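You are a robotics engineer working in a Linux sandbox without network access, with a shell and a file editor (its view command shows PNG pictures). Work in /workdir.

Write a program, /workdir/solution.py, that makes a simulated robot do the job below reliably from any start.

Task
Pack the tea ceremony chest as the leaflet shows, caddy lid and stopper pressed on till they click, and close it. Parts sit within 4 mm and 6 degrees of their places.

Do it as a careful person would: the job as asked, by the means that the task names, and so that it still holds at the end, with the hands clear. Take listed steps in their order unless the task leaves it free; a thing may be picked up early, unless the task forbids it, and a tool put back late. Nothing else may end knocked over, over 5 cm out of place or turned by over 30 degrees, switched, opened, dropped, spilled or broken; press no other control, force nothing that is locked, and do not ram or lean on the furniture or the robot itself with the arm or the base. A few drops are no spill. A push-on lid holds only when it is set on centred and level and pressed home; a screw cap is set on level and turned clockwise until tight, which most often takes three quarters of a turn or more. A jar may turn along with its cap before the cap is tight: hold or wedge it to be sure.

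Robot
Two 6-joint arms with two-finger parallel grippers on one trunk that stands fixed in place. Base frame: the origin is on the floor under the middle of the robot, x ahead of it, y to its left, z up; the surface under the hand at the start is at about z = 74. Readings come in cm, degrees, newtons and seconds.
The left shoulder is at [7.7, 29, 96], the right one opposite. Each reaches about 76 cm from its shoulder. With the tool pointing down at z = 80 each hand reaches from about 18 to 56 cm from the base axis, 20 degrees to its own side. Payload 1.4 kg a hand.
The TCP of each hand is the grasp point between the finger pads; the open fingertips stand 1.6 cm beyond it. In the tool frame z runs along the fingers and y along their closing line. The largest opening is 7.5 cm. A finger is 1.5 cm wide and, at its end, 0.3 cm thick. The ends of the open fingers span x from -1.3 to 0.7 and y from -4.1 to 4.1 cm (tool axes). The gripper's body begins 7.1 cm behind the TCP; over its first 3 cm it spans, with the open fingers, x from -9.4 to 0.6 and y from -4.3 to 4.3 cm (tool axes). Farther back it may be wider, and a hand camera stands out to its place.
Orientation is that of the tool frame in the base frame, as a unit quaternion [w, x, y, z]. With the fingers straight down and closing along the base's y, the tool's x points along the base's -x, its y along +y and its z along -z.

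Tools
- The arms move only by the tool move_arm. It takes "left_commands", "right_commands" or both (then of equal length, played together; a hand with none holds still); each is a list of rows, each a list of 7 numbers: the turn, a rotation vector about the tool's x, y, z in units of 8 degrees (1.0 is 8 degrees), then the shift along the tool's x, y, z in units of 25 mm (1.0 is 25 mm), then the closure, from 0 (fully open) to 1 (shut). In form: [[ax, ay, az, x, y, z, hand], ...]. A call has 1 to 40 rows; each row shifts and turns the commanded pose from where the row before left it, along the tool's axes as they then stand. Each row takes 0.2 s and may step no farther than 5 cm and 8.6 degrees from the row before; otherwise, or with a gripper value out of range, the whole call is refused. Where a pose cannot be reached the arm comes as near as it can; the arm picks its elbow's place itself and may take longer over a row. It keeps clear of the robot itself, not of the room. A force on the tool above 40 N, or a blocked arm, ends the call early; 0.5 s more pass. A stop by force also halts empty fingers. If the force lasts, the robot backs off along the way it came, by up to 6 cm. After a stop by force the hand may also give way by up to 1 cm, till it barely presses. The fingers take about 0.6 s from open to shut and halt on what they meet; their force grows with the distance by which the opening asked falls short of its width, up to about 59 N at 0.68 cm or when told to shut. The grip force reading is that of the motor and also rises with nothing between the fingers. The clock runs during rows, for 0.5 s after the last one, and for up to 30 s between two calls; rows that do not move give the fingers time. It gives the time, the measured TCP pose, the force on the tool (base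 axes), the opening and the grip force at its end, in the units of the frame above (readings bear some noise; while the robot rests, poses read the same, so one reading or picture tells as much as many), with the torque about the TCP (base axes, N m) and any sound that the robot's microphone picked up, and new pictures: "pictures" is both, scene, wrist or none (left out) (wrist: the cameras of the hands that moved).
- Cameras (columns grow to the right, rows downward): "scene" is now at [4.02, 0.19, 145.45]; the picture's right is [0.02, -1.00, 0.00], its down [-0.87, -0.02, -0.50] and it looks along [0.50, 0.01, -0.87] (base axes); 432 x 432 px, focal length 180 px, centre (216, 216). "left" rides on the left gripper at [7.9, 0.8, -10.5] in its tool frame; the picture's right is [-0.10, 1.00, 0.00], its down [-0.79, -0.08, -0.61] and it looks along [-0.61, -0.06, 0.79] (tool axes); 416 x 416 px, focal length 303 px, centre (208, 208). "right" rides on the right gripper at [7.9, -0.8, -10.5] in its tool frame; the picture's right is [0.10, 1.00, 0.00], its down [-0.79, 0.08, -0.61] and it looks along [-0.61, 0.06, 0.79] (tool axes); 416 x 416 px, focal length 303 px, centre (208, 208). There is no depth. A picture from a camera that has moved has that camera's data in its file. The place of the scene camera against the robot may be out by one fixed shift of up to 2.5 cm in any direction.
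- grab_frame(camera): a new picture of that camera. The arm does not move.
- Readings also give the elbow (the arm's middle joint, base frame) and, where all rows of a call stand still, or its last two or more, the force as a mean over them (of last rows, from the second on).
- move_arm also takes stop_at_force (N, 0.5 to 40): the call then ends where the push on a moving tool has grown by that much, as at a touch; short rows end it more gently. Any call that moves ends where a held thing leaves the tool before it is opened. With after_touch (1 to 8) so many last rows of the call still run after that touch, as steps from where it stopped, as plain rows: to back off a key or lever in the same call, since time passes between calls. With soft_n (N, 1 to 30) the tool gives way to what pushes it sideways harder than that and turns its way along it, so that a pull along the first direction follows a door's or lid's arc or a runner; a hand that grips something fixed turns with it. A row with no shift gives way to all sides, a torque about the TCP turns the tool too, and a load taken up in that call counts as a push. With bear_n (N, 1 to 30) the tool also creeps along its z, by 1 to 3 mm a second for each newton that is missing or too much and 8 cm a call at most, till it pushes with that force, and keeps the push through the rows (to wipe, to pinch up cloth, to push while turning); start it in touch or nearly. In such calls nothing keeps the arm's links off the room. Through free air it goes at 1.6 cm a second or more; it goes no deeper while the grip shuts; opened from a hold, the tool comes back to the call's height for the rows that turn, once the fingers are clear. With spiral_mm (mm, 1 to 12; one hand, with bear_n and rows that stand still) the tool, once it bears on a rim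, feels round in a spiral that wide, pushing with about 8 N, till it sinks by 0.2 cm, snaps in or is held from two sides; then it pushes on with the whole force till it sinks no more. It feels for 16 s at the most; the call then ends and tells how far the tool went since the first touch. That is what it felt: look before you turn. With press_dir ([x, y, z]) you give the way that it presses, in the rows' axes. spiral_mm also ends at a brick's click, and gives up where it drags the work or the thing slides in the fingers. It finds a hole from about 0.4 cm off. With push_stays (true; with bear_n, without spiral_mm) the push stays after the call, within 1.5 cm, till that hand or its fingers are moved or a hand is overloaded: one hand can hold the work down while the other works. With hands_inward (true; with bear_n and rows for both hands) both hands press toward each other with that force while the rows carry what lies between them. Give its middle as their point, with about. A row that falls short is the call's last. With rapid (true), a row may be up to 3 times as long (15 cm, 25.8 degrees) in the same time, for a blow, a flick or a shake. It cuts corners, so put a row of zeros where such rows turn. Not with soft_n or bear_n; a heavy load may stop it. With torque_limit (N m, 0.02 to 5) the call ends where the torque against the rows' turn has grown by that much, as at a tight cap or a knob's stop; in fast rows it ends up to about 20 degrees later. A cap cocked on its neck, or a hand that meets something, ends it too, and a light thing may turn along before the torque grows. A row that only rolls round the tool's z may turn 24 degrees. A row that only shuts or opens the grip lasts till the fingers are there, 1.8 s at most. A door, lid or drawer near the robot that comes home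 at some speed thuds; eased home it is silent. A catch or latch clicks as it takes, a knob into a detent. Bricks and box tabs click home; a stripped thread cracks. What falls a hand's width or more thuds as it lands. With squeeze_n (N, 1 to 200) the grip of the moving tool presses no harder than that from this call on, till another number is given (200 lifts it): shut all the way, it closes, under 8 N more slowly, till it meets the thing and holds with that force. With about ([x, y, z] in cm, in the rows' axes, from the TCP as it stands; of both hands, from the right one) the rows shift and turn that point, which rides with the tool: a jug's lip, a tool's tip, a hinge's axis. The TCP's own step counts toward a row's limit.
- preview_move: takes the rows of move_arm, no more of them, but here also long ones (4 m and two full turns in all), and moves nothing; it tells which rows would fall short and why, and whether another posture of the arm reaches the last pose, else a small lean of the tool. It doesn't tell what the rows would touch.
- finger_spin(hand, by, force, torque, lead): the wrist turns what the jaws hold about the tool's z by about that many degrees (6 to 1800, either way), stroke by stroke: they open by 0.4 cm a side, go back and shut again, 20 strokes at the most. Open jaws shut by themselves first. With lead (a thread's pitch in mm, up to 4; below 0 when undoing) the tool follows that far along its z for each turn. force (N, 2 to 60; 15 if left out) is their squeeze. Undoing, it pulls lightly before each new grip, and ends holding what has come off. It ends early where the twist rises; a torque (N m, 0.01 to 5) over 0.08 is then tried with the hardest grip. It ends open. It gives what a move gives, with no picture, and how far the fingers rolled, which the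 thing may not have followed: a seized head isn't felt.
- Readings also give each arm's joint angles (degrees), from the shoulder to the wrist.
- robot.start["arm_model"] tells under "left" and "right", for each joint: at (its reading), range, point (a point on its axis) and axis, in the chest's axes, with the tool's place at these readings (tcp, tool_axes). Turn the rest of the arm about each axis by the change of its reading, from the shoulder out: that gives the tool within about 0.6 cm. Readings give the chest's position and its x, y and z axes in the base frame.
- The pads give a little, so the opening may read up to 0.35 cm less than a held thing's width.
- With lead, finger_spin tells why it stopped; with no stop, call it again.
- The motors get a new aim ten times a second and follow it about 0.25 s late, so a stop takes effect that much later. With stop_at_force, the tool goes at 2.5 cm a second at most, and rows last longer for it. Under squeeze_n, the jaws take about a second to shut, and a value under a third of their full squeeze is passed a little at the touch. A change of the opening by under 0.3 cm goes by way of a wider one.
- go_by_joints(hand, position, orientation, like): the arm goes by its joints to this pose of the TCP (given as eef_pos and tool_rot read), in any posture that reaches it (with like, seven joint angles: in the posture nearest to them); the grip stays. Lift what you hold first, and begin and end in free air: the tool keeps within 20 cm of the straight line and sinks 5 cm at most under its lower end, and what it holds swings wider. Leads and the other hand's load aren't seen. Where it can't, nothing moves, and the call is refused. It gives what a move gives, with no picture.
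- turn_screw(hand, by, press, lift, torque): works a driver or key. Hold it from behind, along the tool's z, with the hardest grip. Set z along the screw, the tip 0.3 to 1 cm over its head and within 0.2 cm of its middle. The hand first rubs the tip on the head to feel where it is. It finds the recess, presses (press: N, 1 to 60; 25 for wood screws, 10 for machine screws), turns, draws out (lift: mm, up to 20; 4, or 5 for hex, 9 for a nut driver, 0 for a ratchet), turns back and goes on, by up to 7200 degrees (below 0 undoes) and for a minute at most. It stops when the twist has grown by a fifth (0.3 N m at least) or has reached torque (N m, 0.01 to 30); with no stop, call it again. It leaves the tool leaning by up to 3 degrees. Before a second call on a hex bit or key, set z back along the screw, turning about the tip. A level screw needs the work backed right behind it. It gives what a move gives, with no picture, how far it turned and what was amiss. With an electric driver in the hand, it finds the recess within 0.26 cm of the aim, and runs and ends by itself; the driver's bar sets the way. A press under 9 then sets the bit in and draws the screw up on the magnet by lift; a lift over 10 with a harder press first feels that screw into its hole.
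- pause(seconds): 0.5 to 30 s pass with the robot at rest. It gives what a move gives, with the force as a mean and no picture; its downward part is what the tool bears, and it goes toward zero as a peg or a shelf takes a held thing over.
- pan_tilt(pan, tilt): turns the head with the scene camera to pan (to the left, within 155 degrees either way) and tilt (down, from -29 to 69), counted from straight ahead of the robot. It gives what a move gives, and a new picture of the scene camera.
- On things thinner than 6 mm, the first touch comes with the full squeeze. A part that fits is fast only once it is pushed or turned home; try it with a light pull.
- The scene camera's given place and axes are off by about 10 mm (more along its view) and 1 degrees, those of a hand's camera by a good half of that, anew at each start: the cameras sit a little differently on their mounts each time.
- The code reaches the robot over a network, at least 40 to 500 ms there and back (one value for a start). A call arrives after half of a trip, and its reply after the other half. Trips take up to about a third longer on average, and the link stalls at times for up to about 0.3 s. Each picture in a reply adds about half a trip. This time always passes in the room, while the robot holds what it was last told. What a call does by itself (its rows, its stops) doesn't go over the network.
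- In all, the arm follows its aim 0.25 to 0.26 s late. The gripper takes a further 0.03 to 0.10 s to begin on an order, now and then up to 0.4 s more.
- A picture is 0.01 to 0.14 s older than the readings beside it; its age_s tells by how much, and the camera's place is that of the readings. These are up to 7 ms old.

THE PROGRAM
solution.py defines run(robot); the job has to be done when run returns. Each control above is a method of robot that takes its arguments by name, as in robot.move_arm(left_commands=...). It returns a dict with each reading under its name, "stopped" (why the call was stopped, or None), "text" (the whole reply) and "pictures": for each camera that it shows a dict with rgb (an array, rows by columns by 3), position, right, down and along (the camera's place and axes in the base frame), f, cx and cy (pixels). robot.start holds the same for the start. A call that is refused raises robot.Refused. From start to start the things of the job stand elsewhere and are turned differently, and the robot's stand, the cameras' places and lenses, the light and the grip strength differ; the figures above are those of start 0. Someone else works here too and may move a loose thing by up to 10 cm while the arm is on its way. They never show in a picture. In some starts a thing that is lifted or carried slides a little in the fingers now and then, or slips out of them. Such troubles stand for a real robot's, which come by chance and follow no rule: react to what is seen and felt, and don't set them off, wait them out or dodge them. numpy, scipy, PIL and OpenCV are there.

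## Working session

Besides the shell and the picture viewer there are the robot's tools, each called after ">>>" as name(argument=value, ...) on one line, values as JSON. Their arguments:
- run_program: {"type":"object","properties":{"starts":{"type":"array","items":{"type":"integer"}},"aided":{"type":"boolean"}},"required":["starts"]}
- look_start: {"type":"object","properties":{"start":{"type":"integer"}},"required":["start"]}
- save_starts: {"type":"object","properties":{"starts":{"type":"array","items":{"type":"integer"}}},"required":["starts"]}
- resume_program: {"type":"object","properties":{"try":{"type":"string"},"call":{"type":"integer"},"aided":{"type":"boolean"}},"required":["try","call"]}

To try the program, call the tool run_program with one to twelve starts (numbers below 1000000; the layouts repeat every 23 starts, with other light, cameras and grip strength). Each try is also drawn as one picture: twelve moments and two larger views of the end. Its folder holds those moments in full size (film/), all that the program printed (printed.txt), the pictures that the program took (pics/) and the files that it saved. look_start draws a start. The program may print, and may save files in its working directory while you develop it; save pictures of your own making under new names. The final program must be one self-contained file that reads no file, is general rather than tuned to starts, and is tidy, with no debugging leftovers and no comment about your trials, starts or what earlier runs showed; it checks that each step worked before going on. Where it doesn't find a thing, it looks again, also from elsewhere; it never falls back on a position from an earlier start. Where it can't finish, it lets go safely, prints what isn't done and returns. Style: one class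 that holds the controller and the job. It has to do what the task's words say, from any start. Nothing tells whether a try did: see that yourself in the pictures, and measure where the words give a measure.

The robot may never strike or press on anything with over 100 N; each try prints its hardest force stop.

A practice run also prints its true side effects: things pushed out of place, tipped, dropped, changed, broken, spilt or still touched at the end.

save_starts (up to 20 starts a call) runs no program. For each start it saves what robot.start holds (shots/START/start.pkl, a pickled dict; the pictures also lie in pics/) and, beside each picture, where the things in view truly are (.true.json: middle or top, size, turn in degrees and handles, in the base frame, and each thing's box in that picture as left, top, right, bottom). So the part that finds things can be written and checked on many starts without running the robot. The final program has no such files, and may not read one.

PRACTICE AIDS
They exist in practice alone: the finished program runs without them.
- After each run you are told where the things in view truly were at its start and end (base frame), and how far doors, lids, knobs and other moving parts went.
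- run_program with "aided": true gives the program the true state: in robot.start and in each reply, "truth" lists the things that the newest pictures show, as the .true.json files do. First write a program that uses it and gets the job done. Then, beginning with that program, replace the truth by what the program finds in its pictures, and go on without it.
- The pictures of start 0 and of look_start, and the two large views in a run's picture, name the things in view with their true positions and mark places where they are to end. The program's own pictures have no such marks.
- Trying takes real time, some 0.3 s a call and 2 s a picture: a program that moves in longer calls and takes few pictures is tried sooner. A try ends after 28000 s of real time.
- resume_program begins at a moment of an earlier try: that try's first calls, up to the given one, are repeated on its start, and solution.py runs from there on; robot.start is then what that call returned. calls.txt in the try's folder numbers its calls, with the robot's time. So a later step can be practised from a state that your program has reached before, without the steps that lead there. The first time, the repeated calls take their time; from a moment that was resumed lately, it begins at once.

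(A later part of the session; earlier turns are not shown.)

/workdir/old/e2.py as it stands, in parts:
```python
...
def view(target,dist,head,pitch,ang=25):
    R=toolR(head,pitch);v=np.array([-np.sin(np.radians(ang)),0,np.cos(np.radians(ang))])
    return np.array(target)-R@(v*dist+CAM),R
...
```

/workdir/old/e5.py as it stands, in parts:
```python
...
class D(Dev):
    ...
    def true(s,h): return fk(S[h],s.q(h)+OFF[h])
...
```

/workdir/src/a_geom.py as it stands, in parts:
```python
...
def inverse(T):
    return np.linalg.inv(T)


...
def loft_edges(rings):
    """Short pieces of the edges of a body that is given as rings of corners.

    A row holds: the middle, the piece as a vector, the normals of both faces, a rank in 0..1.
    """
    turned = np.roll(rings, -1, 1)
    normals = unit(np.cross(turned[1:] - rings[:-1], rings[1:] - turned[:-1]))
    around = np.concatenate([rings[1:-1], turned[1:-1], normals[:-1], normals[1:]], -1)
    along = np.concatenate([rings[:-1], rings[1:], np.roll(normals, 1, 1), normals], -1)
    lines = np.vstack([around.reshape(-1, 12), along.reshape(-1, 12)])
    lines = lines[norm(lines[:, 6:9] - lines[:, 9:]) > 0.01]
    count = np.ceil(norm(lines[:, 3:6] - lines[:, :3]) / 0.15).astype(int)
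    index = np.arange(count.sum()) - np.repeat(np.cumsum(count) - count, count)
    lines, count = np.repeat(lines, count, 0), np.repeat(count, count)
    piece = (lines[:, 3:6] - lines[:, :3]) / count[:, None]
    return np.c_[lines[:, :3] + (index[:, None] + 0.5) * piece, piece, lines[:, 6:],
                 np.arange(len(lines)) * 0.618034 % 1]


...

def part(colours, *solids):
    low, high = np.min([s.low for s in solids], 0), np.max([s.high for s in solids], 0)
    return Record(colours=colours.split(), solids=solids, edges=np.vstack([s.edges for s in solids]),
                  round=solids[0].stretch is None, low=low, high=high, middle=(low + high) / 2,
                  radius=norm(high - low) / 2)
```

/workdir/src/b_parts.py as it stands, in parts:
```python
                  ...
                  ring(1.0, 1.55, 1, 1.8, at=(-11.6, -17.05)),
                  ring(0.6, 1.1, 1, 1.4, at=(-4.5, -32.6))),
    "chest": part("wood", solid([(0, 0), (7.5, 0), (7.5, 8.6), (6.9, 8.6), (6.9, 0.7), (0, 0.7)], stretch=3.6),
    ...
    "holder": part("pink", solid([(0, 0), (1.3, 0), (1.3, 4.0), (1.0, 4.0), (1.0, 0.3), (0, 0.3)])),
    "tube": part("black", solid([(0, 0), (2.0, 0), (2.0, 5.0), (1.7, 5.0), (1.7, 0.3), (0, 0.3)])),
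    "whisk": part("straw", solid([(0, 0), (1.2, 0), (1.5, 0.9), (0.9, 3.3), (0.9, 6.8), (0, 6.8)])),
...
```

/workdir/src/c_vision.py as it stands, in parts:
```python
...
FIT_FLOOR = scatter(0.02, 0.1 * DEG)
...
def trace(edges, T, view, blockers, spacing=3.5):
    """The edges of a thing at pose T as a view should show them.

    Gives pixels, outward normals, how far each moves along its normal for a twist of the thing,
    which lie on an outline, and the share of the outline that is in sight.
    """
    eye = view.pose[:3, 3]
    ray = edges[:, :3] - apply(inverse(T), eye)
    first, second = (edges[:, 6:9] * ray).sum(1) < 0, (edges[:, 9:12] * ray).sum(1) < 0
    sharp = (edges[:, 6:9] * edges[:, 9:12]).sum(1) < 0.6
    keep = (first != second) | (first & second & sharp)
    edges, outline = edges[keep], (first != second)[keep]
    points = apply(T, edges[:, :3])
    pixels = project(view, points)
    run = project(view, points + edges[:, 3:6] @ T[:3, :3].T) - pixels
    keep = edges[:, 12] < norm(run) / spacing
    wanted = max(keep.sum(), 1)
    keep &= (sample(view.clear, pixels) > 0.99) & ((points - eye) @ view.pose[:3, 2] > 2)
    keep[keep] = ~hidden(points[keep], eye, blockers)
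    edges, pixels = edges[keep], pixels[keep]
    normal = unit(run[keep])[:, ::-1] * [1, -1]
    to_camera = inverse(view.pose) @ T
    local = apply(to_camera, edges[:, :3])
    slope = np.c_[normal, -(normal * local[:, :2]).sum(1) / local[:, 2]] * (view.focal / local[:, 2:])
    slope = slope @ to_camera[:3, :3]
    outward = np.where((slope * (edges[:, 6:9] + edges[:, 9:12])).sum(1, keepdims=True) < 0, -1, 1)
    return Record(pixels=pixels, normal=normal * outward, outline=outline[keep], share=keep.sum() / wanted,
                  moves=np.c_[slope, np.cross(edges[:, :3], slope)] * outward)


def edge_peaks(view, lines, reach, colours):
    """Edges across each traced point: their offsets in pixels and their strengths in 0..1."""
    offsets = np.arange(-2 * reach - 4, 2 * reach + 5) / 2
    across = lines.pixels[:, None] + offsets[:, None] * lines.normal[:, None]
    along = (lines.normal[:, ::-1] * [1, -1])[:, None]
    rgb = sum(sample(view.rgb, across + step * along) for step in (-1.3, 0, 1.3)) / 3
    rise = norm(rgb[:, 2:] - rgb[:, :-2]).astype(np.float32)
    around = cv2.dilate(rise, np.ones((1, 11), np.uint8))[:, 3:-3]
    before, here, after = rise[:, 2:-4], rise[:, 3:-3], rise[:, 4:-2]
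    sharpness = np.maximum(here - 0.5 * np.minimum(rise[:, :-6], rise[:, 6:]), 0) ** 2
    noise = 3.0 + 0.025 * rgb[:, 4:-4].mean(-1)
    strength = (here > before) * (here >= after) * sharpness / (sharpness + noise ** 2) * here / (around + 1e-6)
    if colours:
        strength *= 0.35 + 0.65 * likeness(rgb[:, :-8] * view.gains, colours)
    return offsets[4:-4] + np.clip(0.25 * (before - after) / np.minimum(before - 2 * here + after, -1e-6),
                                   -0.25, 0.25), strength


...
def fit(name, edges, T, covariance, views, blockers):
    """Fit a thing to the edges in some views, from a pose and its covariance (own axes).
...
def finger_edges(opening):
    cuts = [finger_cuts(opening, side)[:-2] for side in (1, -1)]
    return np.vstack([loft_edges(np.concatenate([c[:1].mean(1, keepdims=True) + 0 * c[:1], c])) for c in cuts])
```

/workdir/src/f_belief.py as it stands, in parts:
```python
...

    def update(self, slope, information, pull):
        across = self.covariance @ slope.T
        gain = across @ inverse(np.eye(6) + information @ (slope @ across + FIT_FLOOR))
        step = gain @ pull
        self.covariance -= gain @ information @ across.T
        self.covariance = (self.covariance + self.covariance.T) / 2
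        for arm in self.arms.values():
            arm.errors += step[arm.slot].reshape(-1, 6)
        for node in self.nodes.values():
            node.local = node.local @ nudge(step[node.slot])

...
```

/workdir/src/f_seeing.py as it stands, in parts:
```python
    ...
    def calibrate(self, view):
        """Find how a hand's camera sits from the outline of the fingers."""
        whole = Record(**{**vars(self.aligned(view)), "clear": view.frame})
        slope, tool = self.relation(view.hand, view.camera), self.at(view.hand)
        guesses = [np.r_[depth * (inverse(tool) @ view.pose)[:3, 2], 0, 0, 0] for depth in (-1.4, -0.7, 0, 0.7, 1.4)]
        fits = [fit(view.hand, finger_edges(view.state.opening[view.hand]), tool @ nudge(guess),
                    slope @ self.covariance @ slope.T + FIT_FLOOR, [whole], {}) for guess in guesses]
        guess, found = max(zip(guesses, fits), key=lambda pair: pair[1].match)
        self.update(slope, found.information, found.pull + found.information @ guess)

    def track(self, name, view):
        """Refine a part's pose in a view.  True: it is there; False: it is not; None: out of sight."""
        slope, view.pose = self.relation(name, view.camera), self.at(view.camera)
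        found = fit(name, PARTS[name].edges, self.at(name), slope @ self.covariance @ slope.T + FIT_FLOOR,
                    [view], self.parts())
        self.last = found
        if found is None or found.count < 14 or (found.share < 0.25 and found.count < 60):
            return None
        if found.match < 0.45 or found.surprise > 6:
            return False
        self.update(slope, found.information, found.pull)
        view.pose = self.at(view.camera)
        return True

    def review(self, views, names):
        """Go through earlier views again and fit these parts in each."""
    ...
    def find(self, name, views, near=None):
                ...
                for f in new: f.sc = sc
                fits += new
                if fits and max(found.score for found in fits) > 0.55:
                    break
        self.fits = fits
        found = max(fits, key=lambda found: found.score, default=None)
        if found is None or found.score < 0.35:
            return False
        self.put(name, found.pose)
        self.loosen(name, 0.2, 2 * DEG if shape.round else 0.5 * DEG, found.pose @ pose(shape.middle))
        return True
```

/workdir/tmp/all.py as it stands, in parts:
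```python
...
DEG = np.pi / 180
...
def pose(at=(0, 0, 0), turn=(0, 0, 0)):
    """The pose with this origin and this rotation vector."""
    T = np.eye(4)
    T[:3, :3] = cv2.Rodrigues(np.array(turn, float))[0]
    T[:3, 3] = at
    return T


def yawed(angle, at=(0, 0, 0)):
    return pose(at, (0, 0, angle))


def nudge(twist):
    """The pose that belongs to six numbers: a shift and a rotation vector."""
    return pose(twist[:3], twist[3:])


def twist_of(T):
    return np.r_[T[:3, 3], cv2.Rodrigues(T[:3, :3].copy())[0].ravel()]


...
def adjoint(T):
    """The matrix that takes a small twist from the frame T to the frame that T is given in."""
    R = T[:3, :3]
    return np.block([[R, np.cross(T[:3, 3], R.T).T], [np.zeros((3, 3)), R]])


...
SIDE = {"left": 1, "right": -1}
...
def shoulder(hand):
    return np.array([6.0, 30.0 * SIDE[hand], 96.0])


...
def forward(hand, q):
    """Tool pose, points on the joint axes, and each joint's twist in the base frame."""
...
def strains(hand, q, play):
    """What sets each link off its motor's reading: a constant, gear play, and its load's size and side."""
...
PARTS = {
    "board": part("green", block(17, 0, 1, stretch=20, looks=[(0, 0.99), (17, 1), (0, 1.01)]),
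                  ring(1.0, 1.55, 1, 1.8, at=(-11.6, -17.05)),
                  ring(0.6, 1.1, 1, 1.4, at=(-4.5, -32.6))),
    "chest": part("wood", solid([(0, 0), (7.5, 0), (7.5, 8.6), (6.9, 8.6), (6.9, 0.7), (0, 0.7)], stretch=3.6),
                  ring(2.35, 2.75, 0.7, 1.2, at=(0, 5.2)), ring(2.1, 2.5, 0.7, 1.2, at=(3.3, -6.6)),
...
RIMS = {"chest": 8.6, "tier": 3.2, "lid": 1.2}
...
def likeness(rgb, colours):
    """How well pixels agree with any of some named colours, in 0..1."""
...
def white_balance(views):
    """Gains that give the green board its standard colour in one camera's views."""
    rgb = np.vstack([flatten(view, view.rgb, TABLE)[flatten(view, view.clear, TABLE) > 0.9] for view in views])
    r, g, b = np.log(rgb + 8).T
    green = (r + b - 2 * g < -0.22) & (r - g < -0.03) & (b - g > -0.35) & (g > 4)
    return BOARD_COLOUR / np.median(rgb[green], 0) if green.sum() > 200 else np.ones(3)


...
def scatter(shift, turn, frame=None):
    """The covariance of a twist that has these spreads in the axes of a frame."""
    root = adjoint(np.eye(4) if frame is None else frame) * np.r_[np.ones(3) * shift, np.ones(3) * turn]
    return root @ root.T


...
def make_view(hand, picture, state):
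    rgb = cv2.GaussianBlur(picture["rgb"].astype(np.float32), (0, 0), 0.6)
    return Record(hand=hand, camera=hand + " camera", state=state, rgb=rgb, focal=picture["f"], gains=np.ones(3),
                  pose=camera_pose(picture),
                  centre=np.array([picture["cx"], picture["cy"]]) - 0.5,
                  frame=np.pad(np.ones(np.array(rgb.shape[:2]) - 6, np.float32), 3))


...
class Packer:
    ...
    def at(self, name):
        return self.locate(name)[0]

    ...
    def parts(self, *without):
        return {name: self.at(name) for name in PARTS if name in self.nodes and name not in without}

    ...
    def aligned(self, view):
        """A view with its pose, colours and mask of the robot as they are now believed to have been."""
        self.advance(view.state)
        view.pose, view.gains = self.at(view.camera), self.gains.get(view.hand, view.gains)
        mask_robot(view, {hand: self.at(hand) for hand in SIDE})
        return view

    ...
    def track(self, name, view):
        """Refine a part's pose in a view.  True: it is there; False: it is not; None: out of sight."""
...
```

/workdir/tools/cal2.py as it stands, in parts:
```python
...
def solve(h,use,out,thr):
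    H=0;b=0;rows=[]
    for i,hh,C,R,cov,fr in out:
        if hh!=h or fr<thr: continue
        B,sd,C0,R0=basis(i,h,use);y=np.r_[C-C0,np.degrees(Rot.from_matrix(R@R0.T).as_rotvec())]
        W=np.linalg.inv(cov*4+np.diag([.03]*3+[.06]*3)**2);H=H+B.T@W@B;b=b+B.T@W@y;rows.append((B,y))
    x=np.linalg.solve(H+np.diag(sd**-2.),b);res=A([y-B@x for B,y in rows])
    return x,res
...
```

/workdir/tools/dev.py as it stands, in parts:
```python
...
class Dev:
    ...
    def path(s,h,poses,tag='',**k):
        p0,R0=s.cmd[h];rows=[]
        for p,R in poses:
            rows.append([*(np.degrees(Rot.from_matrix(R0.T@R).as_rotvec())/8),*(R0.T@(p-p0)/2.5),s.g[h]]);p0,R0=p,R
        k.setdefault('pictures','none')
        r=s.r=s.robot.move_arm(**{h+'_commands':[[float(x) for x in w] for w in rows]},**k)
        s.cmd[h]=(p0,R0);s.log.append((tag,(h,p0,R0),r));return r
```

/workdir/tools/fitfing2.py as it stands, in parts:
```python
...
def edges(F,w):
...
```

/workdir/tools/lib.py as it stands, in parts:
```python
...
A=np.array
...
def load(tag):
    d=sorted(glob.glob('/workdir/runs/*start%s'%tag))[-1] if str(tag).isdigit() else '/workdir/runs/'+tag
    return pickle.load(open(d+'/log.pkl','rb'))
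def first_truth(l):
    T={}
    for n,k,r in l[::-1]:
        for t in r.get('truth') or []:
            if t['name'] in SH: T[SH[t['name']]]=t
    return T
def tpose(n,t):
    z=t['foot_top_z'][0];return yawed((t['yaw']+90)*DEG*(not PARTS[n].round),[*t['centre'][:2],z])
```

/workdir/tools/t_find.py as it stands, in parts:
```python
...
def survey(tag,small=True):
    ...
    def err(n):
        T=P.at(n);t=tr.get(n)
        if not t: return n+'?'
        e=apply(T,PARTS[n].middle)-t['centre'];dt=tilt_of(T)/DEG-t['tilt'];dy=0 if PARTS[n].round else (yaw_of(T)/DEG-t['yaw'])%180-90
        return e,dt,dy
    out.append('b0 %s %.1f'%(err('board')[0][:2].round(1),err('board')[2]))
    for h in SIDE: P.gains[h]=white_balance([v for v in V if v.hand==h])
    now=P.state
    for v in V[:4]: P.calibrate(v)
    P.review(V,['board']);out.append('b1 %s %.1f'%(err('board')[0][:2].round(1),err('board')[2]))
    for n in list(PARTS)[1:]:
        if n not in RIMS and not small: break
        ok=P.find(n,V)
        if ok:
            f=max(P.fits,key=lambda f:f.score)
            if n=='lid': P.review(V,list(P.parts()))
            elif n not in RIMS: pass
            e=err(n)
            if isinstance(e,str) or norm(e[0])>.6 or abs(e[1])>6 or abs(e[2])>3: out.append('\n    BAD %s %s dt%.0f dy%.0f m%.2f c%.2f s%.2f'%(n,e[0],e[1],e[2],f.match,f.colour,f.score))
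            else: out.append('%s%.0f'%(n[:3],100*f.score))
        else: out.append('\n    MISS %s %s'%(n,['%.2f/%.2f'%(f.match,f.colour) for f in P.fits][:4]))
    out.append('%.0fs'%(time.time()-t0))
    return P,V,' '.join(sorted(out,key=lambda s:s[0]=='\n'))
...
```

View /workdir/tmp/m.png

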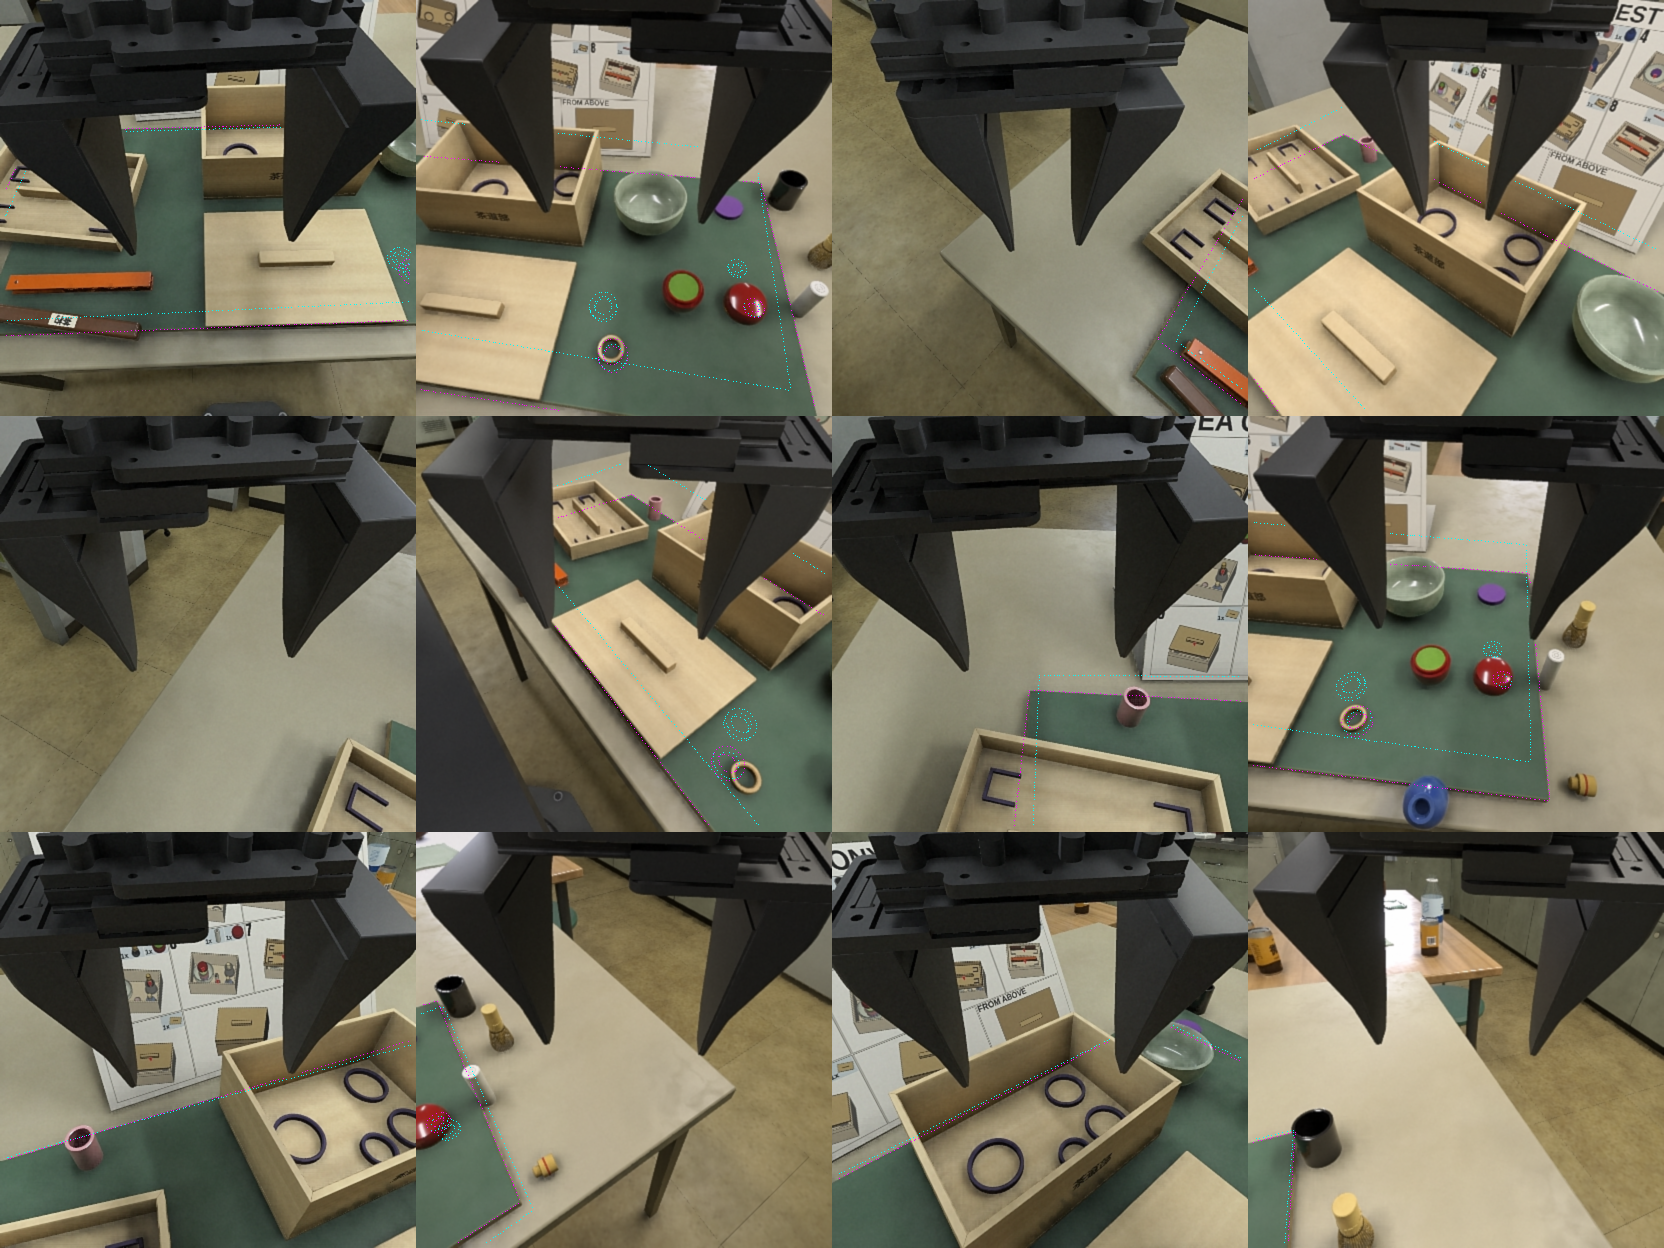

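```bash
cd /workdir && python - <<'E'
s=open('src/f_belief.py').read()
s=s.replace('''        across = self.covariance @ slope.T
        gain = across @ inverse(np.eye(6) + information @ (slope @ across + FIT_FLOOR))
        step = gain @ pull
        self.covariance -= gain @ information @ across.T
''','''        """Take in a fit.  It may be a mismatch, so it never removes all of the doubt."""
        across = self.covariance @ slope.T
        gain = across @ inverse(np.eye(6) + information @ (slope @ across + FIT_FLOOR))
        step = gain @ pull
        self.covariance -= trust * gain @ information @ across.T
''').replace("information, pull):","information, pull, trust=0.9):")
open('src/f_belief.py','w').write(s)
s=open('src/a_geom.py').read()
s=s.replace("edges=np.vstack([s.edges for s in solids]),","edges=np.vstack([s.edges for s in solids]),").replace('''def part(colours, *solids):
''','''def part(colours, *solids, strict=0.6):
    """Solids joined into a part; strict tells how much the edges of the first one need its colours."""
    solids[0].edges[:, 13] = strict
''').replace("a rank in 0..1.","a rank in 0..1\n    for thinning out, and how much colour counts.").replace("np.arange(len(lines)) * 0.618034 % 1]","np.arange(len(lines)) * 0.618034 % 1, 0 * count]")
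open('src/a_geom.py','w').write(s)
s=open('src/c_vision.py').read()
s=s.replace("        strength *= 0.35 + 0.65 * likeness(rgb[:, :-8] * view.gains, colours)","        strength *= 1 - lines.strict * (1 - likeness(rgb[:, :-8] * view.gains, colours))").replace("moves=np.c_[slope, np.cross(edges[:, :3], slope)] * outward)","moves=np.c_[slope, np.cross(edges[:, :3], slope)] * outward, strict=edges[:, 13:])")
s=s.replace('''    return np.vstack([loft_edges(np.concatenate([c[:1].mean(1, keepdims=True) + 0 * c[:1], c])) for c in cuts])''','''    edges = np.vstack([loft_edges(np.concatenate([c[:1].mean(1, keepdims=True) + 0 * c[:1], c])) for c in cuts])
    edges[:, 13] = 0.6
    return edges''')
open('src/c_vision.py','w').write(s)
s=open('src/b_parts.py').read()
s=s.replace("at=(-4.5, -32.6))),","at=(-4.5, -32.6)), strict=0.95),").replace('part("black"','part("black grey"')
open('src/b_parts.py','w').write(s)
s=open('src/f_seeing.py').read()
s=s.replace("if found.match < 0.45 or found.surprise > 6:","if found.match < (0.2 if name == \"board\" else 0.42) or found.surprise > 6:").replace("found.information @ guess)","found.information @ guess, 0.98)")
open('src/f_seeing.py','w').write(s)
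s=open('tools/t_find.py').read()
s=s.replace("    P.review(V,['board']);","    C=P.covariance.copy()\n    for k in (1,.3,.1): P.covariance=C*k;P.review(V,['board'])\n    ")
open('tools/t_find.py','w').write(s)
E
big=1 python tools/t_find.py
```

```text
100 b0 [-2.7 -2.1] 0.0 b1 [0.1 0.3] 0.1 che64 tie64 lid58 8s
101 b0 [ 2.9 -0. ] -2.0 b1 [ 2.7 -1.4] -1.4 8s 
    BAD chest [ 2.73 -1.55  0.09] dt0 dy-1 m0.62 c0.87 s0.62 
    MISS tier ['0.32/0.90', '0.24/0.76', '0.22/0.99', '0.26/0.94'] 
    BAD lid [ 2.81 -1.07 -0.06] dt0 dy-1 m0.50 c0.92 s0.50
102 b0 [0.  1.5] 0.0 b1 [-0.1 -0.8] -1.0 che65 8s 
    BAD tier [ 0.52 -0.81 -0.1 ] dt1 dy-1 m0.68 c0.95 s0.68 
    BAD lid [-0.13 -0.64 -0.02] dt0 dy-1 m0.48 c1.00 s0.48
107 b0 [0.1 1.4] 0.0 b1 [-1.8  0.8] 0.9 7s 
    BAD chest [-1.61  0.93 -0.02] dt1 dy1 m0.64 c0.90 s0.64 
    BAD tier [-1.84  0.99 -0.31] dt0 dy1 m0.56 c0.93 s0.55 
    BAD lid [-1.72  0.61 -0.02] dt0 dy1 m0.67 c1.00 s0.66
116 b0 [0.6 1.9] 0.0 b1 [-0.3  0.2] 0.4 lid58 7s 
    BAD chest [-0.43  0.41  0.21] dt1 dy1 m0.62 c0.87 s0.62 
    BAD tier [-0.44  0.52 -0.16] dt1 dy1 m0.57 c0.94 s0.57
117 b0 [0.3 3.1] 0.0 b1 [-0.3  0.2] 0.4 che65 tie63 lid58 8s
118 b0 [-0.3 -2. ] 0.0 b1 [ 0.1 -0.4] -0.3 che69 tie67 lid63 7s
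119 b0 [3.1 1. ] -2.0 b1 [-0.3  0.7] 0.7 8s 
    BAD chest [-0.34  1.16  0.21] dt0 dy1 m0.71 c0.88 s0.71 
    BAD tier [-0.77  1.03  0.03] dt0 dy1 m0.65 c0.94 s0.64 
    BAD lid [-0.32  0.57  0.  ] dt0 dy1 m0.66 c1.00 s0.66
120 b0 [0.6 0.3] -1.0 b1 [ 0.7 -2.2] -2.4 7s 
    BAD chest [ 0.76 -2.3   0.1 ] dt0 dy-3 m0.70 c0.89 s0.70 
    BAD tier [ 1.99 -2.57 -0.13] dt1 dy-3 m0.61 c0.92 s0.61 
    BAD lid [ 0.69 -1.55  0.05] dt0 dy-3 m0.60 c1.00 s0.60
121 b0 [-1.4  0.6] 0.0 b1 [-0.6  0.4] 0.4 lid58 8s 
    BAD chest [-0.62  0.33  0.21] dt0 dy0 m0.59 c0.90 s0.58 
    BAD tier [-0.76  0.49 -0.26] dt1 dy0 m0.48 c0.92 s0.48
127 b0 [-1.9 -0.8] -2.0 b1 [-0.2  0.6] 0.3 lid57 7s 
    BAD chest [-0.2   0.62  0.27] dt0 dy0 m0.62 c0.90 s0.62 
    BAD tier [-0.48  0.53  0.34] dt1 dy-0 m0.60 c0.93 s0.60
129 b0 [0.1 2. ] 0.0 b1 [ 0.5 -0.2] -0.5 che63 lid63 7s 
    BAD tier [ 0.69 -0.28 -0.1 ] dt1 dy-0 m0.76 c0.92 s0.76
132 b0 [-2.9  1.7] 0.0 b1 [-0.3 -0.7] -0.6 lid61 7s 
    BAD chest [-0.28 -0.62  0.03] dt0 dy-1 m0.56 c0.90 s0.55 
    BAD tier [-0.05 -0.63 -0.17] dt1 dy-0 m0.61 c0.95 s0.61
135 b0 [1.  0.2] 0.0 b1 [-0.2  1.2] 1.3 8s 
    BAD chest [-0.18  1.44  0.09] dt1 dy2 m0.55 c0.83 s0.55 
    BAD tier [-0.51  1.62 -0.4 ] dt1 dy1 m0.54 c0.66 s0.54 
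    BAD lid [-0.17  0.9  -0.03] dt1 dy1 m0.44 c0.44 s0.43
137 b0 [-0.2  0.5] 0.0 b1 [-0.2 -0.7] -0.6 lid66 7s 
    BAD chest [-0.16 -0.68  0.01] dt0 dy-1 m0.68 c0.90 s0.68 
    BAD tier [ 0.15 -0.79 -0.21] dt1 dy-1 m0.77 c0.93 s0.76
```

```bash
cd /workdir && python - <<'E'
s=open('tools/t_find.py').read()
s=s.replace("for k in (1,.3,.1):","for k in (1,.5,.5):").replace("            if n=='lid': P.review(V,list(P.parts()))\n","            if n in RIMS: P.covariance[:len(C),:len(C)]=C*.2;P.covariance[:len(C),len(C):]=0;P.covariance[len(C):,:len(C)]=0;P.review(V,list(P.parts())[::-1]);out.append('%s %.1f'%(err('board')[0][:2].round(1),err('board')[2]))\n")
open('tools/t_find.py','w').write(s)
E
big=1 python tools/t_find.py | grep -v BAD
```

```text
100 b0 [-2.7 -2.1] 0.0 b1 [0.1 0.3] 0.1 [0.  0.3] 0.1 che57 [0.  0.3] 0.2 tie63 [-0.   0.3] 0.2 lid64 9s
101 b0 [ 2.9 -0. ] -2.0 b1 [ 2.7 -1.4] -1.6 [ 2.8 -1.5] -1.5 [ 2.8 -1.5] -1.4 8s 
    MISS tier ['0.30/0.90', '0.18/1.00', '0.27/0.92', '0.22/0.93'] 
102 b0 [0.  1.5] 0.0 b1 [-0.3 -1.4] -1.6 [-0.3 -1.4] -1.5 [-0.2 -1.4] -1.5 [-0.2 -1.4] -1.5 10s 
107 b0 [0.1 1.4] 0.0 b1 [-1.8  0.8] 0.9 [-1.7  0.7] 0.9 [-1.7  0.7] 0.9 [-1.7  0.7] 0.8 9s 
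116 b0 [0.6 1.9] 0.0 b1 [-0.2  0.2] 0.4 [-0.2  0.2] 0.3 che57 [-0.2  0.2] 0.2 tie66 [-0.2  0.2] 0.2 lid66 9s
117 b0 [0.3 3.1] 0.0 b1 [-0.3  0.2] 0.5 [-0.3  0.2] 0.4 che63 [-0.3  0.2] 0.4 tie71 [-0.3  0.2] 0.4 lid65 9s
118 b0 [-0.3 -2. ] 0.0 b1 [ 0.1 -0.5] -0.2 [ 0.1 -0.5] -0.3 che61 [ 0.1 -0.4] -0.3 tie61 [ 0.1 -0.5] -0.3 lid64 9s
119 b0 [3.1 1. ] -2.0 b1 [-0.3  0.7] 0.7 [-0.3  0.7] 0.7 [-0.3  0.7] 0.7 [-0.3  0.7] 0.7 10s 
120 b0 [0.6 0.3] -1.0 b1 [ 0.7 -2.3] -2.6 [ 0.7 -2.3] -2.6 [ 0.7 -2.3] -2.7 [ 0.8 -2.3] -2.7 9s 
121 b0 [-1.4  0.6] 0.0 b1 [-0.6  0.4] 0.4 [-0.5  0.3] 0.3 che60 [-0.5  0.2] 0.4 [-0.4  0.3] 0.4 lid62 9s 
127 b0 [-1.9 -0.8] -2.0 b1 [-0.2  0.6] 0.3 [-0.1  0.6] 0.2 [-0.1  0.6] 0.2 [-0.1  0.6] 0.1 lid65 9s 
129 b0 [0.1 2. ] 0.0 b1 [ 0.5 -0.2] -0.5 [ 0.5 -0.2] -0.5 [ 0.6 -0.2] -0.5 [ 0.6 -0.2] -0.5 lid65 9s 
132 b0 [-2.9  1.7] 0.0 b1 [-0.3 -0.7] -0.6 [-0.3 -0.7] -0.7 [-0.3 -0.7] -0.7 [-0.3 -0.7] -0.7 lid65 9s 
135 b0 [1.  0.2] 0.0 b1 [-0.2  1.1] 1.3 [-0.2  1. ] 1.3 [-0.1  1. ] 1.2 [-0.1  1. ] 1.2 9s 
137 b0 [-0.2  0.5] 0.0 b1 [-0.2 -0.7] -0.7 [-0.1 -0.7] -0.8 [-0.1 -0.7] -0.8 [-0.1 -0.7] -0.8 lid67 9s 
```

```bash
cd /workdir && cat > /tmp/g.py <<'E'
import sys;sys.path.insert(0,'/workdir/tools')
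from t_find import *
for tag in ('101','120'):
  P,V,_=survey(tag,False)
  print(np.sqrt(np.diag(P.covariance))[P.nodes['board'].slot]*[1,1,1,57,57,57])
  for h in SIDE:
    print(P.arms[h].errors[0]/DEG)
    for v in V:
      if v.hand==h and h=='right':
        P.aligned(v);o=[]
        for n in list(P.parts())[::-1]:
            r=P.track(n,v)
            if r is not None:o.append('%s %.2f/%.1f'%(n,P.last.match,P.last.surprise))
        print(v.i,P.arms[h].errors[-1]/DEG,*o)
E
python /tmp/g.py
```

```text
[0.07 0.09 0.   0.   0.   0.14]
[-2.72 -8.88  1.52  3.47 -0.55 -0.19]
[-1.85 -1.28 -0.41 -4.46  0.19 -1.89]
0 [-0.07  0.01 -0.02 -0.02  0.01  0.06] lid 0.63/0.9 chest 0.85/0.7 board 0.48/0.5
3 [ 0.01  0.03 -0.02 -0.04  0.03  0.04] lid 0.78/0.8 chest 0.83/0.4 board 0.35/0.8
4 [0.01 0.07 0.07 0.06 0.04 0.03] lid 0.67/1.1 chest 0.85/0.5 board 0.34/1.0
5 [-0.02 -0.02 -0.   -0.02  0.01 -0.01] lid 0.51/0.8 chest 0.78/0.6 board 0.64/0.9
6 [ 0.03 -0.03  0.01  0.01 -0.02 -0.04] board 0.64/0.7
7 [ 0.   -0.    0.    0.   -0.   -0.01]
8 [ 0.05 -0.01 -0.02 -0.02 -0.06  0.02] board 0.93/0.8
9 [ 0.03 -0.03  0.01  0.03 -0.04  0.01] chest 0.80/0.7 board 0.92/0.6
10 [-0.01 -0.    0.04  0.04  0.03 -0.03] chest 0.82/1.0
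11 [ 0.    0.02 -0.   -0.02  0.1  -0.01] lid 0.65/0.9 chest 0.82/0.8 board 0.50/0.7
12 [ 0.05 -0.03 -0.02 -0.02 -0.12 -0.01] lid 0.57/1.2 chest 0.71/1.5 board 0.67/0.7
13 [-0.02  0.02 -0.01 -0.01 -0.01 -0.02] lid 0.74/0.3 chest 0.73/0.6 board 0.65/0.6
14 [ 0.01 -0.01 -0.02  0.   -0.    0.  ] chest 0.85/0.4 board 0.63/0.4
[0.04 0.05 0.   0.   0.   0.07]
[ 3.3  -1.25 -0.16 -4.38  1.07  2.92]
[-2.38 -0.89  0.38  2.51  1.59  0.34]
0 [ 0. -0. -0.  0. -0. -0.]
3 [ 0.05 -0.05 -0.01  0.03 -0.01  0.02] lid 0.61/0.7 tier 0.57/0.8 chest 0.79/0.5 board 0.47/1.2
4 [ 0.01  0.1   0.08  0.06  0.03 -0.  ] lid 0.56/1.7 chest 0.63/0.6 board 0.48/0.3
5 [ 0.01 -0.02  0.01  0.01  0.02 -0.02] board 0.57/0.8
6 [ 0.   -0.01  0.    0.    0.01 -0.01]
7 [ 0. -0.  0.  0.  0. -0.]
8 [-0.03 -0.02 -0.01 -0.01 -0.06  0.07] board 0.61/1.0
9 [-0.01 -0.02  0.02  0.04 -0.04  0.04] chest 0.76/0.6 board 0.81/0.6
10 [-0.06  0.13  0.05 -0.04  0.09  0.  ] lid 0.67/2.7 tier 0.66/0.4 chest 0.77/1.2
11 [-0.01 -0.01 -0.03 -0.04  0.13 -0.03] lid 0.69/1.2 tier 0.27/0.9 chest 0.51/0.7 board 0.72/0.7
12 [-0.   -0.06 -0.04  0.   -0.03 -0.03] board 0.57/1.0
13 [-0.09 -0.02 -0.03  0.02 -0.15 -0.  ] lid 0.62/1.8 chest 0.43/0.8 board 0.51/2.2
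14 [ 0.03 -0.06 -0.03 -0.   -0.01 -0.  ] board 0.64/0.8
```

```bash
cd /workdir && sed -i 's/self.put(name, found.pose)$/self.put(name, found.pose, "board")/' src/f_seeing.py && sed -i 's/for k in (1,.5,.5):/for k in (1,.1):/;s/=C\*.2;/=C*.1;/' tools/t_find.py && big=1 python tools/t_find.py | grep -v BAD
```

```text
100 b0 [-2.7 -2.1] 0.0 b1 [0.1 0.3] 0.0 [0.  0.2] 0.1 che59 [0.  0.2] 0.1 tie64 [-0.   0.2] 0.0 lid53 9s
101 b0 [ 2.9 -0. ] -2.0 b1 [ 2.7 -1.2] -1.2 [ 2.7 -1.2] -1.4 [ 2.7 -1.1] -1.1 [ 2.6 -1.1] -0.9 9s 
102 b0 [0.  1.5] 0.0 b1 [ 0.3 -0.3] -0.5 [-0.2 -1.2] -1.3 [-0.2 -1.3] -1.4 [-0.2 -1.4] -1.5 9s 
107 b0 [0.1 1.4] 0.0 b1 [-1.8  0.8] 0.9 [-1.7  0.7] 0.8 [-1.7  0.7] 0.8 [-1.7  0.7] 0.8 8s 
116 b0 [0.6 1.9] 0.0 b1 [-0.3  0.2] 0.4 [-0.2  0.2] 0.3 che62 [-0.2  0.1] 0.2 tie62 [-0.2  0.2] 0.2 lid59 9s
117 b0 [0.3 3.1] 0.0 b1 [-0.3  0.2] 0.4 [-0.3  0.2] 0.4 che62 [-0.3  0.2] 0.4 tie70 [-0.3  0.2] 0.4 lid60 9s
118 b0 [-0.3 -2. ] 0.0 b1 [ 0.1 -0.5] -0.3 [ 0.1 -0.5] -0.4 che70 [ 0.1 -0.5] -0.3 [ 0.1 -0.5] -0.3 lid64 9s 
119 b0 [3.1 1. ] -2.0 b1 [-0.3  0.7] 0.7 [-0.3  0.7] 0.7 [-0.3  0.7] 0.7 [-0.3  0.7] 0.7 9s 
120 b0 [0.6 0.3] -1.0 b1 [ 0.7 -2.1] -2.4 [ 0.8 -2.3] -2.5 [ 0.8 -2.3] -2.6 [ 0.8 -2.4] -2.6 9s 
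121 b0 [-1.4  0.6] 0.0 b1 [-0.6  0.4] 0.4 [-0.5  0.3] 0.4 che58 [-0.4  0.3] 0.4 [-0.4  0.3] 0.4 lid62 9s 
127 b0 [-1.9 -0.8] -2.0 b1 [-0.2  0.6] 0.3 [-0.2  0.6] 0.3 [-0.1  0.6] 0.2 [-0.1  0.5] 0.1 lid63 9s 
129 b0 [0.1 2. ] 0.0 b1 [ 0.5 -0.1] -0.4 [ 0.6 -0.2] -0.5 [ 0.6 -0.2] -0.5 [ 0.6 -0.2] -0.5 lid65 8s 
132 b0 [-2.9  1.7] 0.0 b1 [-0.3 -0.6] -0.6 [-0.3 -0.7] -0.7 [-0.3 -0.7] -0.7 [-0.3 -0.7] -0.7 lid57 8s 
135 b0 [1.  0.2] 0.0 b1 [-0.2  1.2] 1.4 [-0.2  1.1] 1.3 [-0.1  1. ] 1.2 [-0.  1.] 1.2 8s 
137 b0 [-0.2  0.5] 0.0 b1 [-0.2 -0.7] -0.7 [-0.1 -0.8] -0.8 [-0.1 -0.8] -0.8 [-0.1 -0.8] -0.8 lid63 9s 
```

```bash
cd /workdir && cat > /tmp/g.py <<'E'
import sys;sys.path.insert(0,'/workdir/tools')
from t_find import *
import json
for tag in ('101','107','120','102','135','100'):
  l=load(tag);r=l[0][2];s=int(tag)%23
  f=lambda k:[(t['centre'][:2],t['yaw']) for t in json.load(open(f'shots/{k}/pics/000_scene.true.json'))['things'] if t['name']=='tea chest']
  t=first_truth(l)['chest']
  print(tag,r['chest position'],r['chest axes'][0],t['centre'],t['yaw'],f(s),f(s+23) if s<17 else '',forward('left',np.delete(r['left_joint angles'],2)*DEG)[0][:3,3]-r['left_eef_pos'])
  P,V,_=survey(tag,False);r=[r for c,k,r in l if c=='pan_tilt'][0];v=make_view('scene',r['pictures']['scene'],P.state);v.clear=v.frame;v.gains=white_balance([v])
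  T=P.at('board');tt=tpose('board',first_truth(l)['board'])
  for k in (1,.3,.3): T=fit('board',PARTS['board'].edges,T,scatter(2*k,(0,0,2*DEG*k)),[v],P.parts()).pose
  print('   scene',twist_of(T@inverse(tt))*[1,1,1,57,57,57],'arms',twist_of(P.at('board')@inverse(tt))*[1,1,1,57,57,57],P.arms['left'].errors[0]/DEG,P.arms['right'].errors[0]/DEG)
E
python /tmp/g.py
```

```text
101 [-0.02, -0.0, 96.0] [1.0, 0.0, 0.0] [52.8, -2.2, 79.3] -91.0 [([52.8, -2.2], -91.0)] [([52.8, -2.2], -91.0)] [ 0.02 -0.04 -0.  ]
   scene [ 0.55  1.38  2.55 -0.   -0.   -0.88] arms [ 2.69 -0.38  0.    0.    0.   -0.89] [-0.62 -4.4   2.66  4.68 -2.16  1.48] [-1.27 -0.9  -0.79 -4.3   0.22 -1.76]
107 [-0.01, 0.02, 95.99] [1.0, 0.0, 0.0] [58.0, 7.0, 79.3] -90.0 [([58.0, 7.0], -90.0)] [([58.0, 7.0], -90.0)] [-0.03  0.01  0.02]
   scene [-1.03  1.04  1.   -0.   -0.    0.21] arms [-1.57  0.04  0.    0.    0.    0.77] [-0.84 -0.6   0.61  3.75  0.65 -0.23] [-0.17 -0.75  0.48  2.01 -2.44  0.46]
120 [-0.02, -0.01, 96.0] [1.0, 0.0, 0.0] [57.2, 9.5, 79.3] -89.0 [([57.2, 9.5], -89.0)] [([57.2, 9.5], -89.0)] [-0.01  0.03 -0.01]
   scene [ 0.71  0.13 -0.76 -0.   -0.    0.12] arms [ 0.4  -0.13  0.    0.    0.   -2.6 ] [ 3.27 -1.27 -0.17 -4.33  1.02  2.93] [-2.34 -0.89  0.41  2.47  1.7   0.41]
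102 [-0.0, 0.0, 96.0] [1.0, 0.0, 0.0] [53.0, 12.3, 79.3] -90.0 [([53.0, 12.3], -90.0)] [([53.0, 12.3], -90.0)] [ 0.   -0.03 -0.01]
   scene [ 0.01 -0.05 -2.31  0.    0.    0.53] arms [-0.48 -0.24  0.    0.    0.   -1.45] [ 1.48 -1.36  0.32 -1.91 -1.52 -2.31] [-2.09 -0.13 -0.14  3.62 -0.31 -1.44]
135 [0.01, -0.01, 96.02] [1.0, 0.0, 0.0] [57.4, -2.6, 79.3] -90.0 [([57.4, -2.6], -90.0)]  [-0.01 -0.02 -0.  ]
   scene [ 0.63 -1.02 -0.47 -0.   -0.    1.04] arms [-0.09  0.01  0.    0.    0.    1.19] [-0.32 -0.91  0.11  1.4   2.12 -2.6 ] [ 1.05 -1.32 -0.2  -1.71 -1.66 -5.33]
100 [-0.03, -0.01, 96.0] [1.0, 0.0, 0.0] [53.0, -3.0, 79.3] -90.0 [([53.0, -3.0], -90.0)] [([53.0, -3.0], -90.0)] [ 0.03 -0.01  0.02]
   scene [-2.14 -2.59 -1.15 -0.   -0.   -0.16] arms [-0.04  0.19  0.    0.    0.    0.03] [-1.39 -0.63 -0.32  0.65 -1.61  4.42] [-0.93  0.05 -0.98  0.77 -2.03  3.31]
```

```bash
cd /workdir && cat > tools/t_hidden.py <<'E'
from t_find import *
from scipy.optimize import least_squares
def measure(tag):
  P,V,_=survey(tag,False);l=load(tag);tr=first_truth(l[:18] if int(tag)>110 else l)
  a,b=[A([tr[n]['centre'][:2] for n in RIMS]),A([P.at(n)[:2,3] for n in RIMS])];za,zb=(a-a.mean(0))@[1,1j],(b-b.mean(0))@[1,1j]
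  G=yawed(np.angle(za@zb.conj()),[*a.mean(0),0])@pose([*-b.mean(0),0]);W={n:G@T for n,T in P.parts().items()}
  for n,t in tr.items():
      if n not in W and t['tilt']==0: W[n]=tpose(n,t)
  M={h:[] for h in SIDE}
  for v in V:
      v.pose=G@v.pose
      for it in range(4):
          I=np.linalg.inv(scatter(.5,1*DEG));p=0
          for n,T in W.items():
              H=-adjoint(inverse(T)@v.pose);f=fit(n,PARTS[n].edges,T,H@scatter(.15,.2*DEG)@H.T/(1+it),[v],W)
              if f and f.match>.4: K=inverse(np.eye(6)+f.information@scatter(.04,.15*DEG));I=I+H.T@K@f.information@H;p=p+H.T@K@f.pull
          if np.ndim(p): v.pose=v.pose@nudge(np.linalg.solve(I,p))
      w,U=np.linalg.eigh((I+I.T)/2-np.linalg.inv(scatter(.5,DEG)));M[v.hand].append((v.state,v.pose,(U*np.sqrt(w.clip(0))).T,P.nodes[v.camera].local))
  return M
if __name__=='__main__':
 for tag in sys.argv[1:]:
  M=measure(tag)
  for h in SIDE:
    def res(x,base,gain):
        r=[]
        for st,C,R,mount in M[h]:
            q=st.q[h];T=pose(shoulder(h))@nudge(x[6:12]*base*[1,1,1,DEG,DEG,0])@pose(-shoulder(h))@forward(h,q+x[:6]*DEG-.13*DEG*(st.strains[h][1]+st.strains[h][3])+gain*x[12:18]*.01*(q-[0,.5,1.3,.8,1.57,0]))[0]@mount@nudge(x[18:]*[.05,.05,.05,.003,.003,.003])
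            r.append(R@twist_of(inverse(C)@T))
        return np.r_[np.concatenate(r),x[:18]/3,x[18:]]
    o=[]
    for b,g in((0,0),(1,0),(0,1)):
        s=least_squares(res,np.zeros(24),args=(b,g),loss='soft_l1');o.append('%.0f %s'%(s.cost,(s.x[6:11] if b else s.x[12:18] if g else s.x[:6]).round(1)))
    print(tag,h[0],*o)
E
python tools/t_hidden.py 120 107 102 100 135
```

```text
120 l 596 [ 0.5 -1.3 -1.  -1.8  1.   3.2] 73 [-2.1 -0.1 -0.2  0.1 -0.8] 292 [ 2.7  3.3 -0.5  0.  -0.9  1. ]
120 r 364 [-0.1  1.6 -2.6  3.1  1.2 -0.5] 84 [ 1.2  0.1 -0.6 -0.1 -0.7] 199 [-2.2 -0.5  1.   1.1  2.2 -0.3]
107 l 663 [-0.8  2.4 -1.5  3.2  0.2 -1.2] 85 [ 1.9  0.  -0.6  0.2 -0.8] 390 [-3.5 -1.1  1.   0.7  3.7 -1. ]
107 r 365 [-1.4  1.4 -1.6  2.4 -2.6 -0.2] 62 [ 1.  -0.4 -0.2 -0.3 -0.6] 304 [-1.1 -1.   0.3  1.2  4.2 -0.1]
102 l 198 [-0.3 -0.5 -0.1 -1.  -1.4 -2.1] 78 [-0.7 -0.1 -0.4  0.3 -0.8] 123 [ 0.5  1.3 -0.2  1.  -0.6  0.4]
102 r 553 [-0.7  2.3 -2.2  3.6 -0.4 -2. ] 104 [ 1.6  0.2 -1.3 -0.4 -1.1] 351 [-2.6 -1.   0.8  2.   4.  -1. ]
100 l 218 [-1.   0.4 -1.2  1.2 -1.7  4.6] 92 [ 0.   0.4 -0.2  0.3 -0.9] 189 [-0.2  0.4 -0.4  1.9  3.2  0.1]
100 r 270 [-0.8  0.6 -1.3  1.  -1.8  3.4] 57 [ 0.  -0.7  0.4 -0.3 -0.4] 232 [ 0.6  0.5 -0.4 -1.2  2.   0.2]
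135 l 223 [ 0.6  0.7 -0.5  0.9  2.1 -2.8] 69 [ 0.4 -0.5 -0.4 -0.1 -0.9] 134 [-1.9 -0.4  0.7  0.  -0.2 -0.5]
135 r 270 [-0.3 -0.4  0.8 -2.2 -1.7 -5.2] 97 [-1.   0.2  0.1 -0.1 -1.4] 195 [ 0.6  2.8  0.8  0.8 -0.9  0.4]
```

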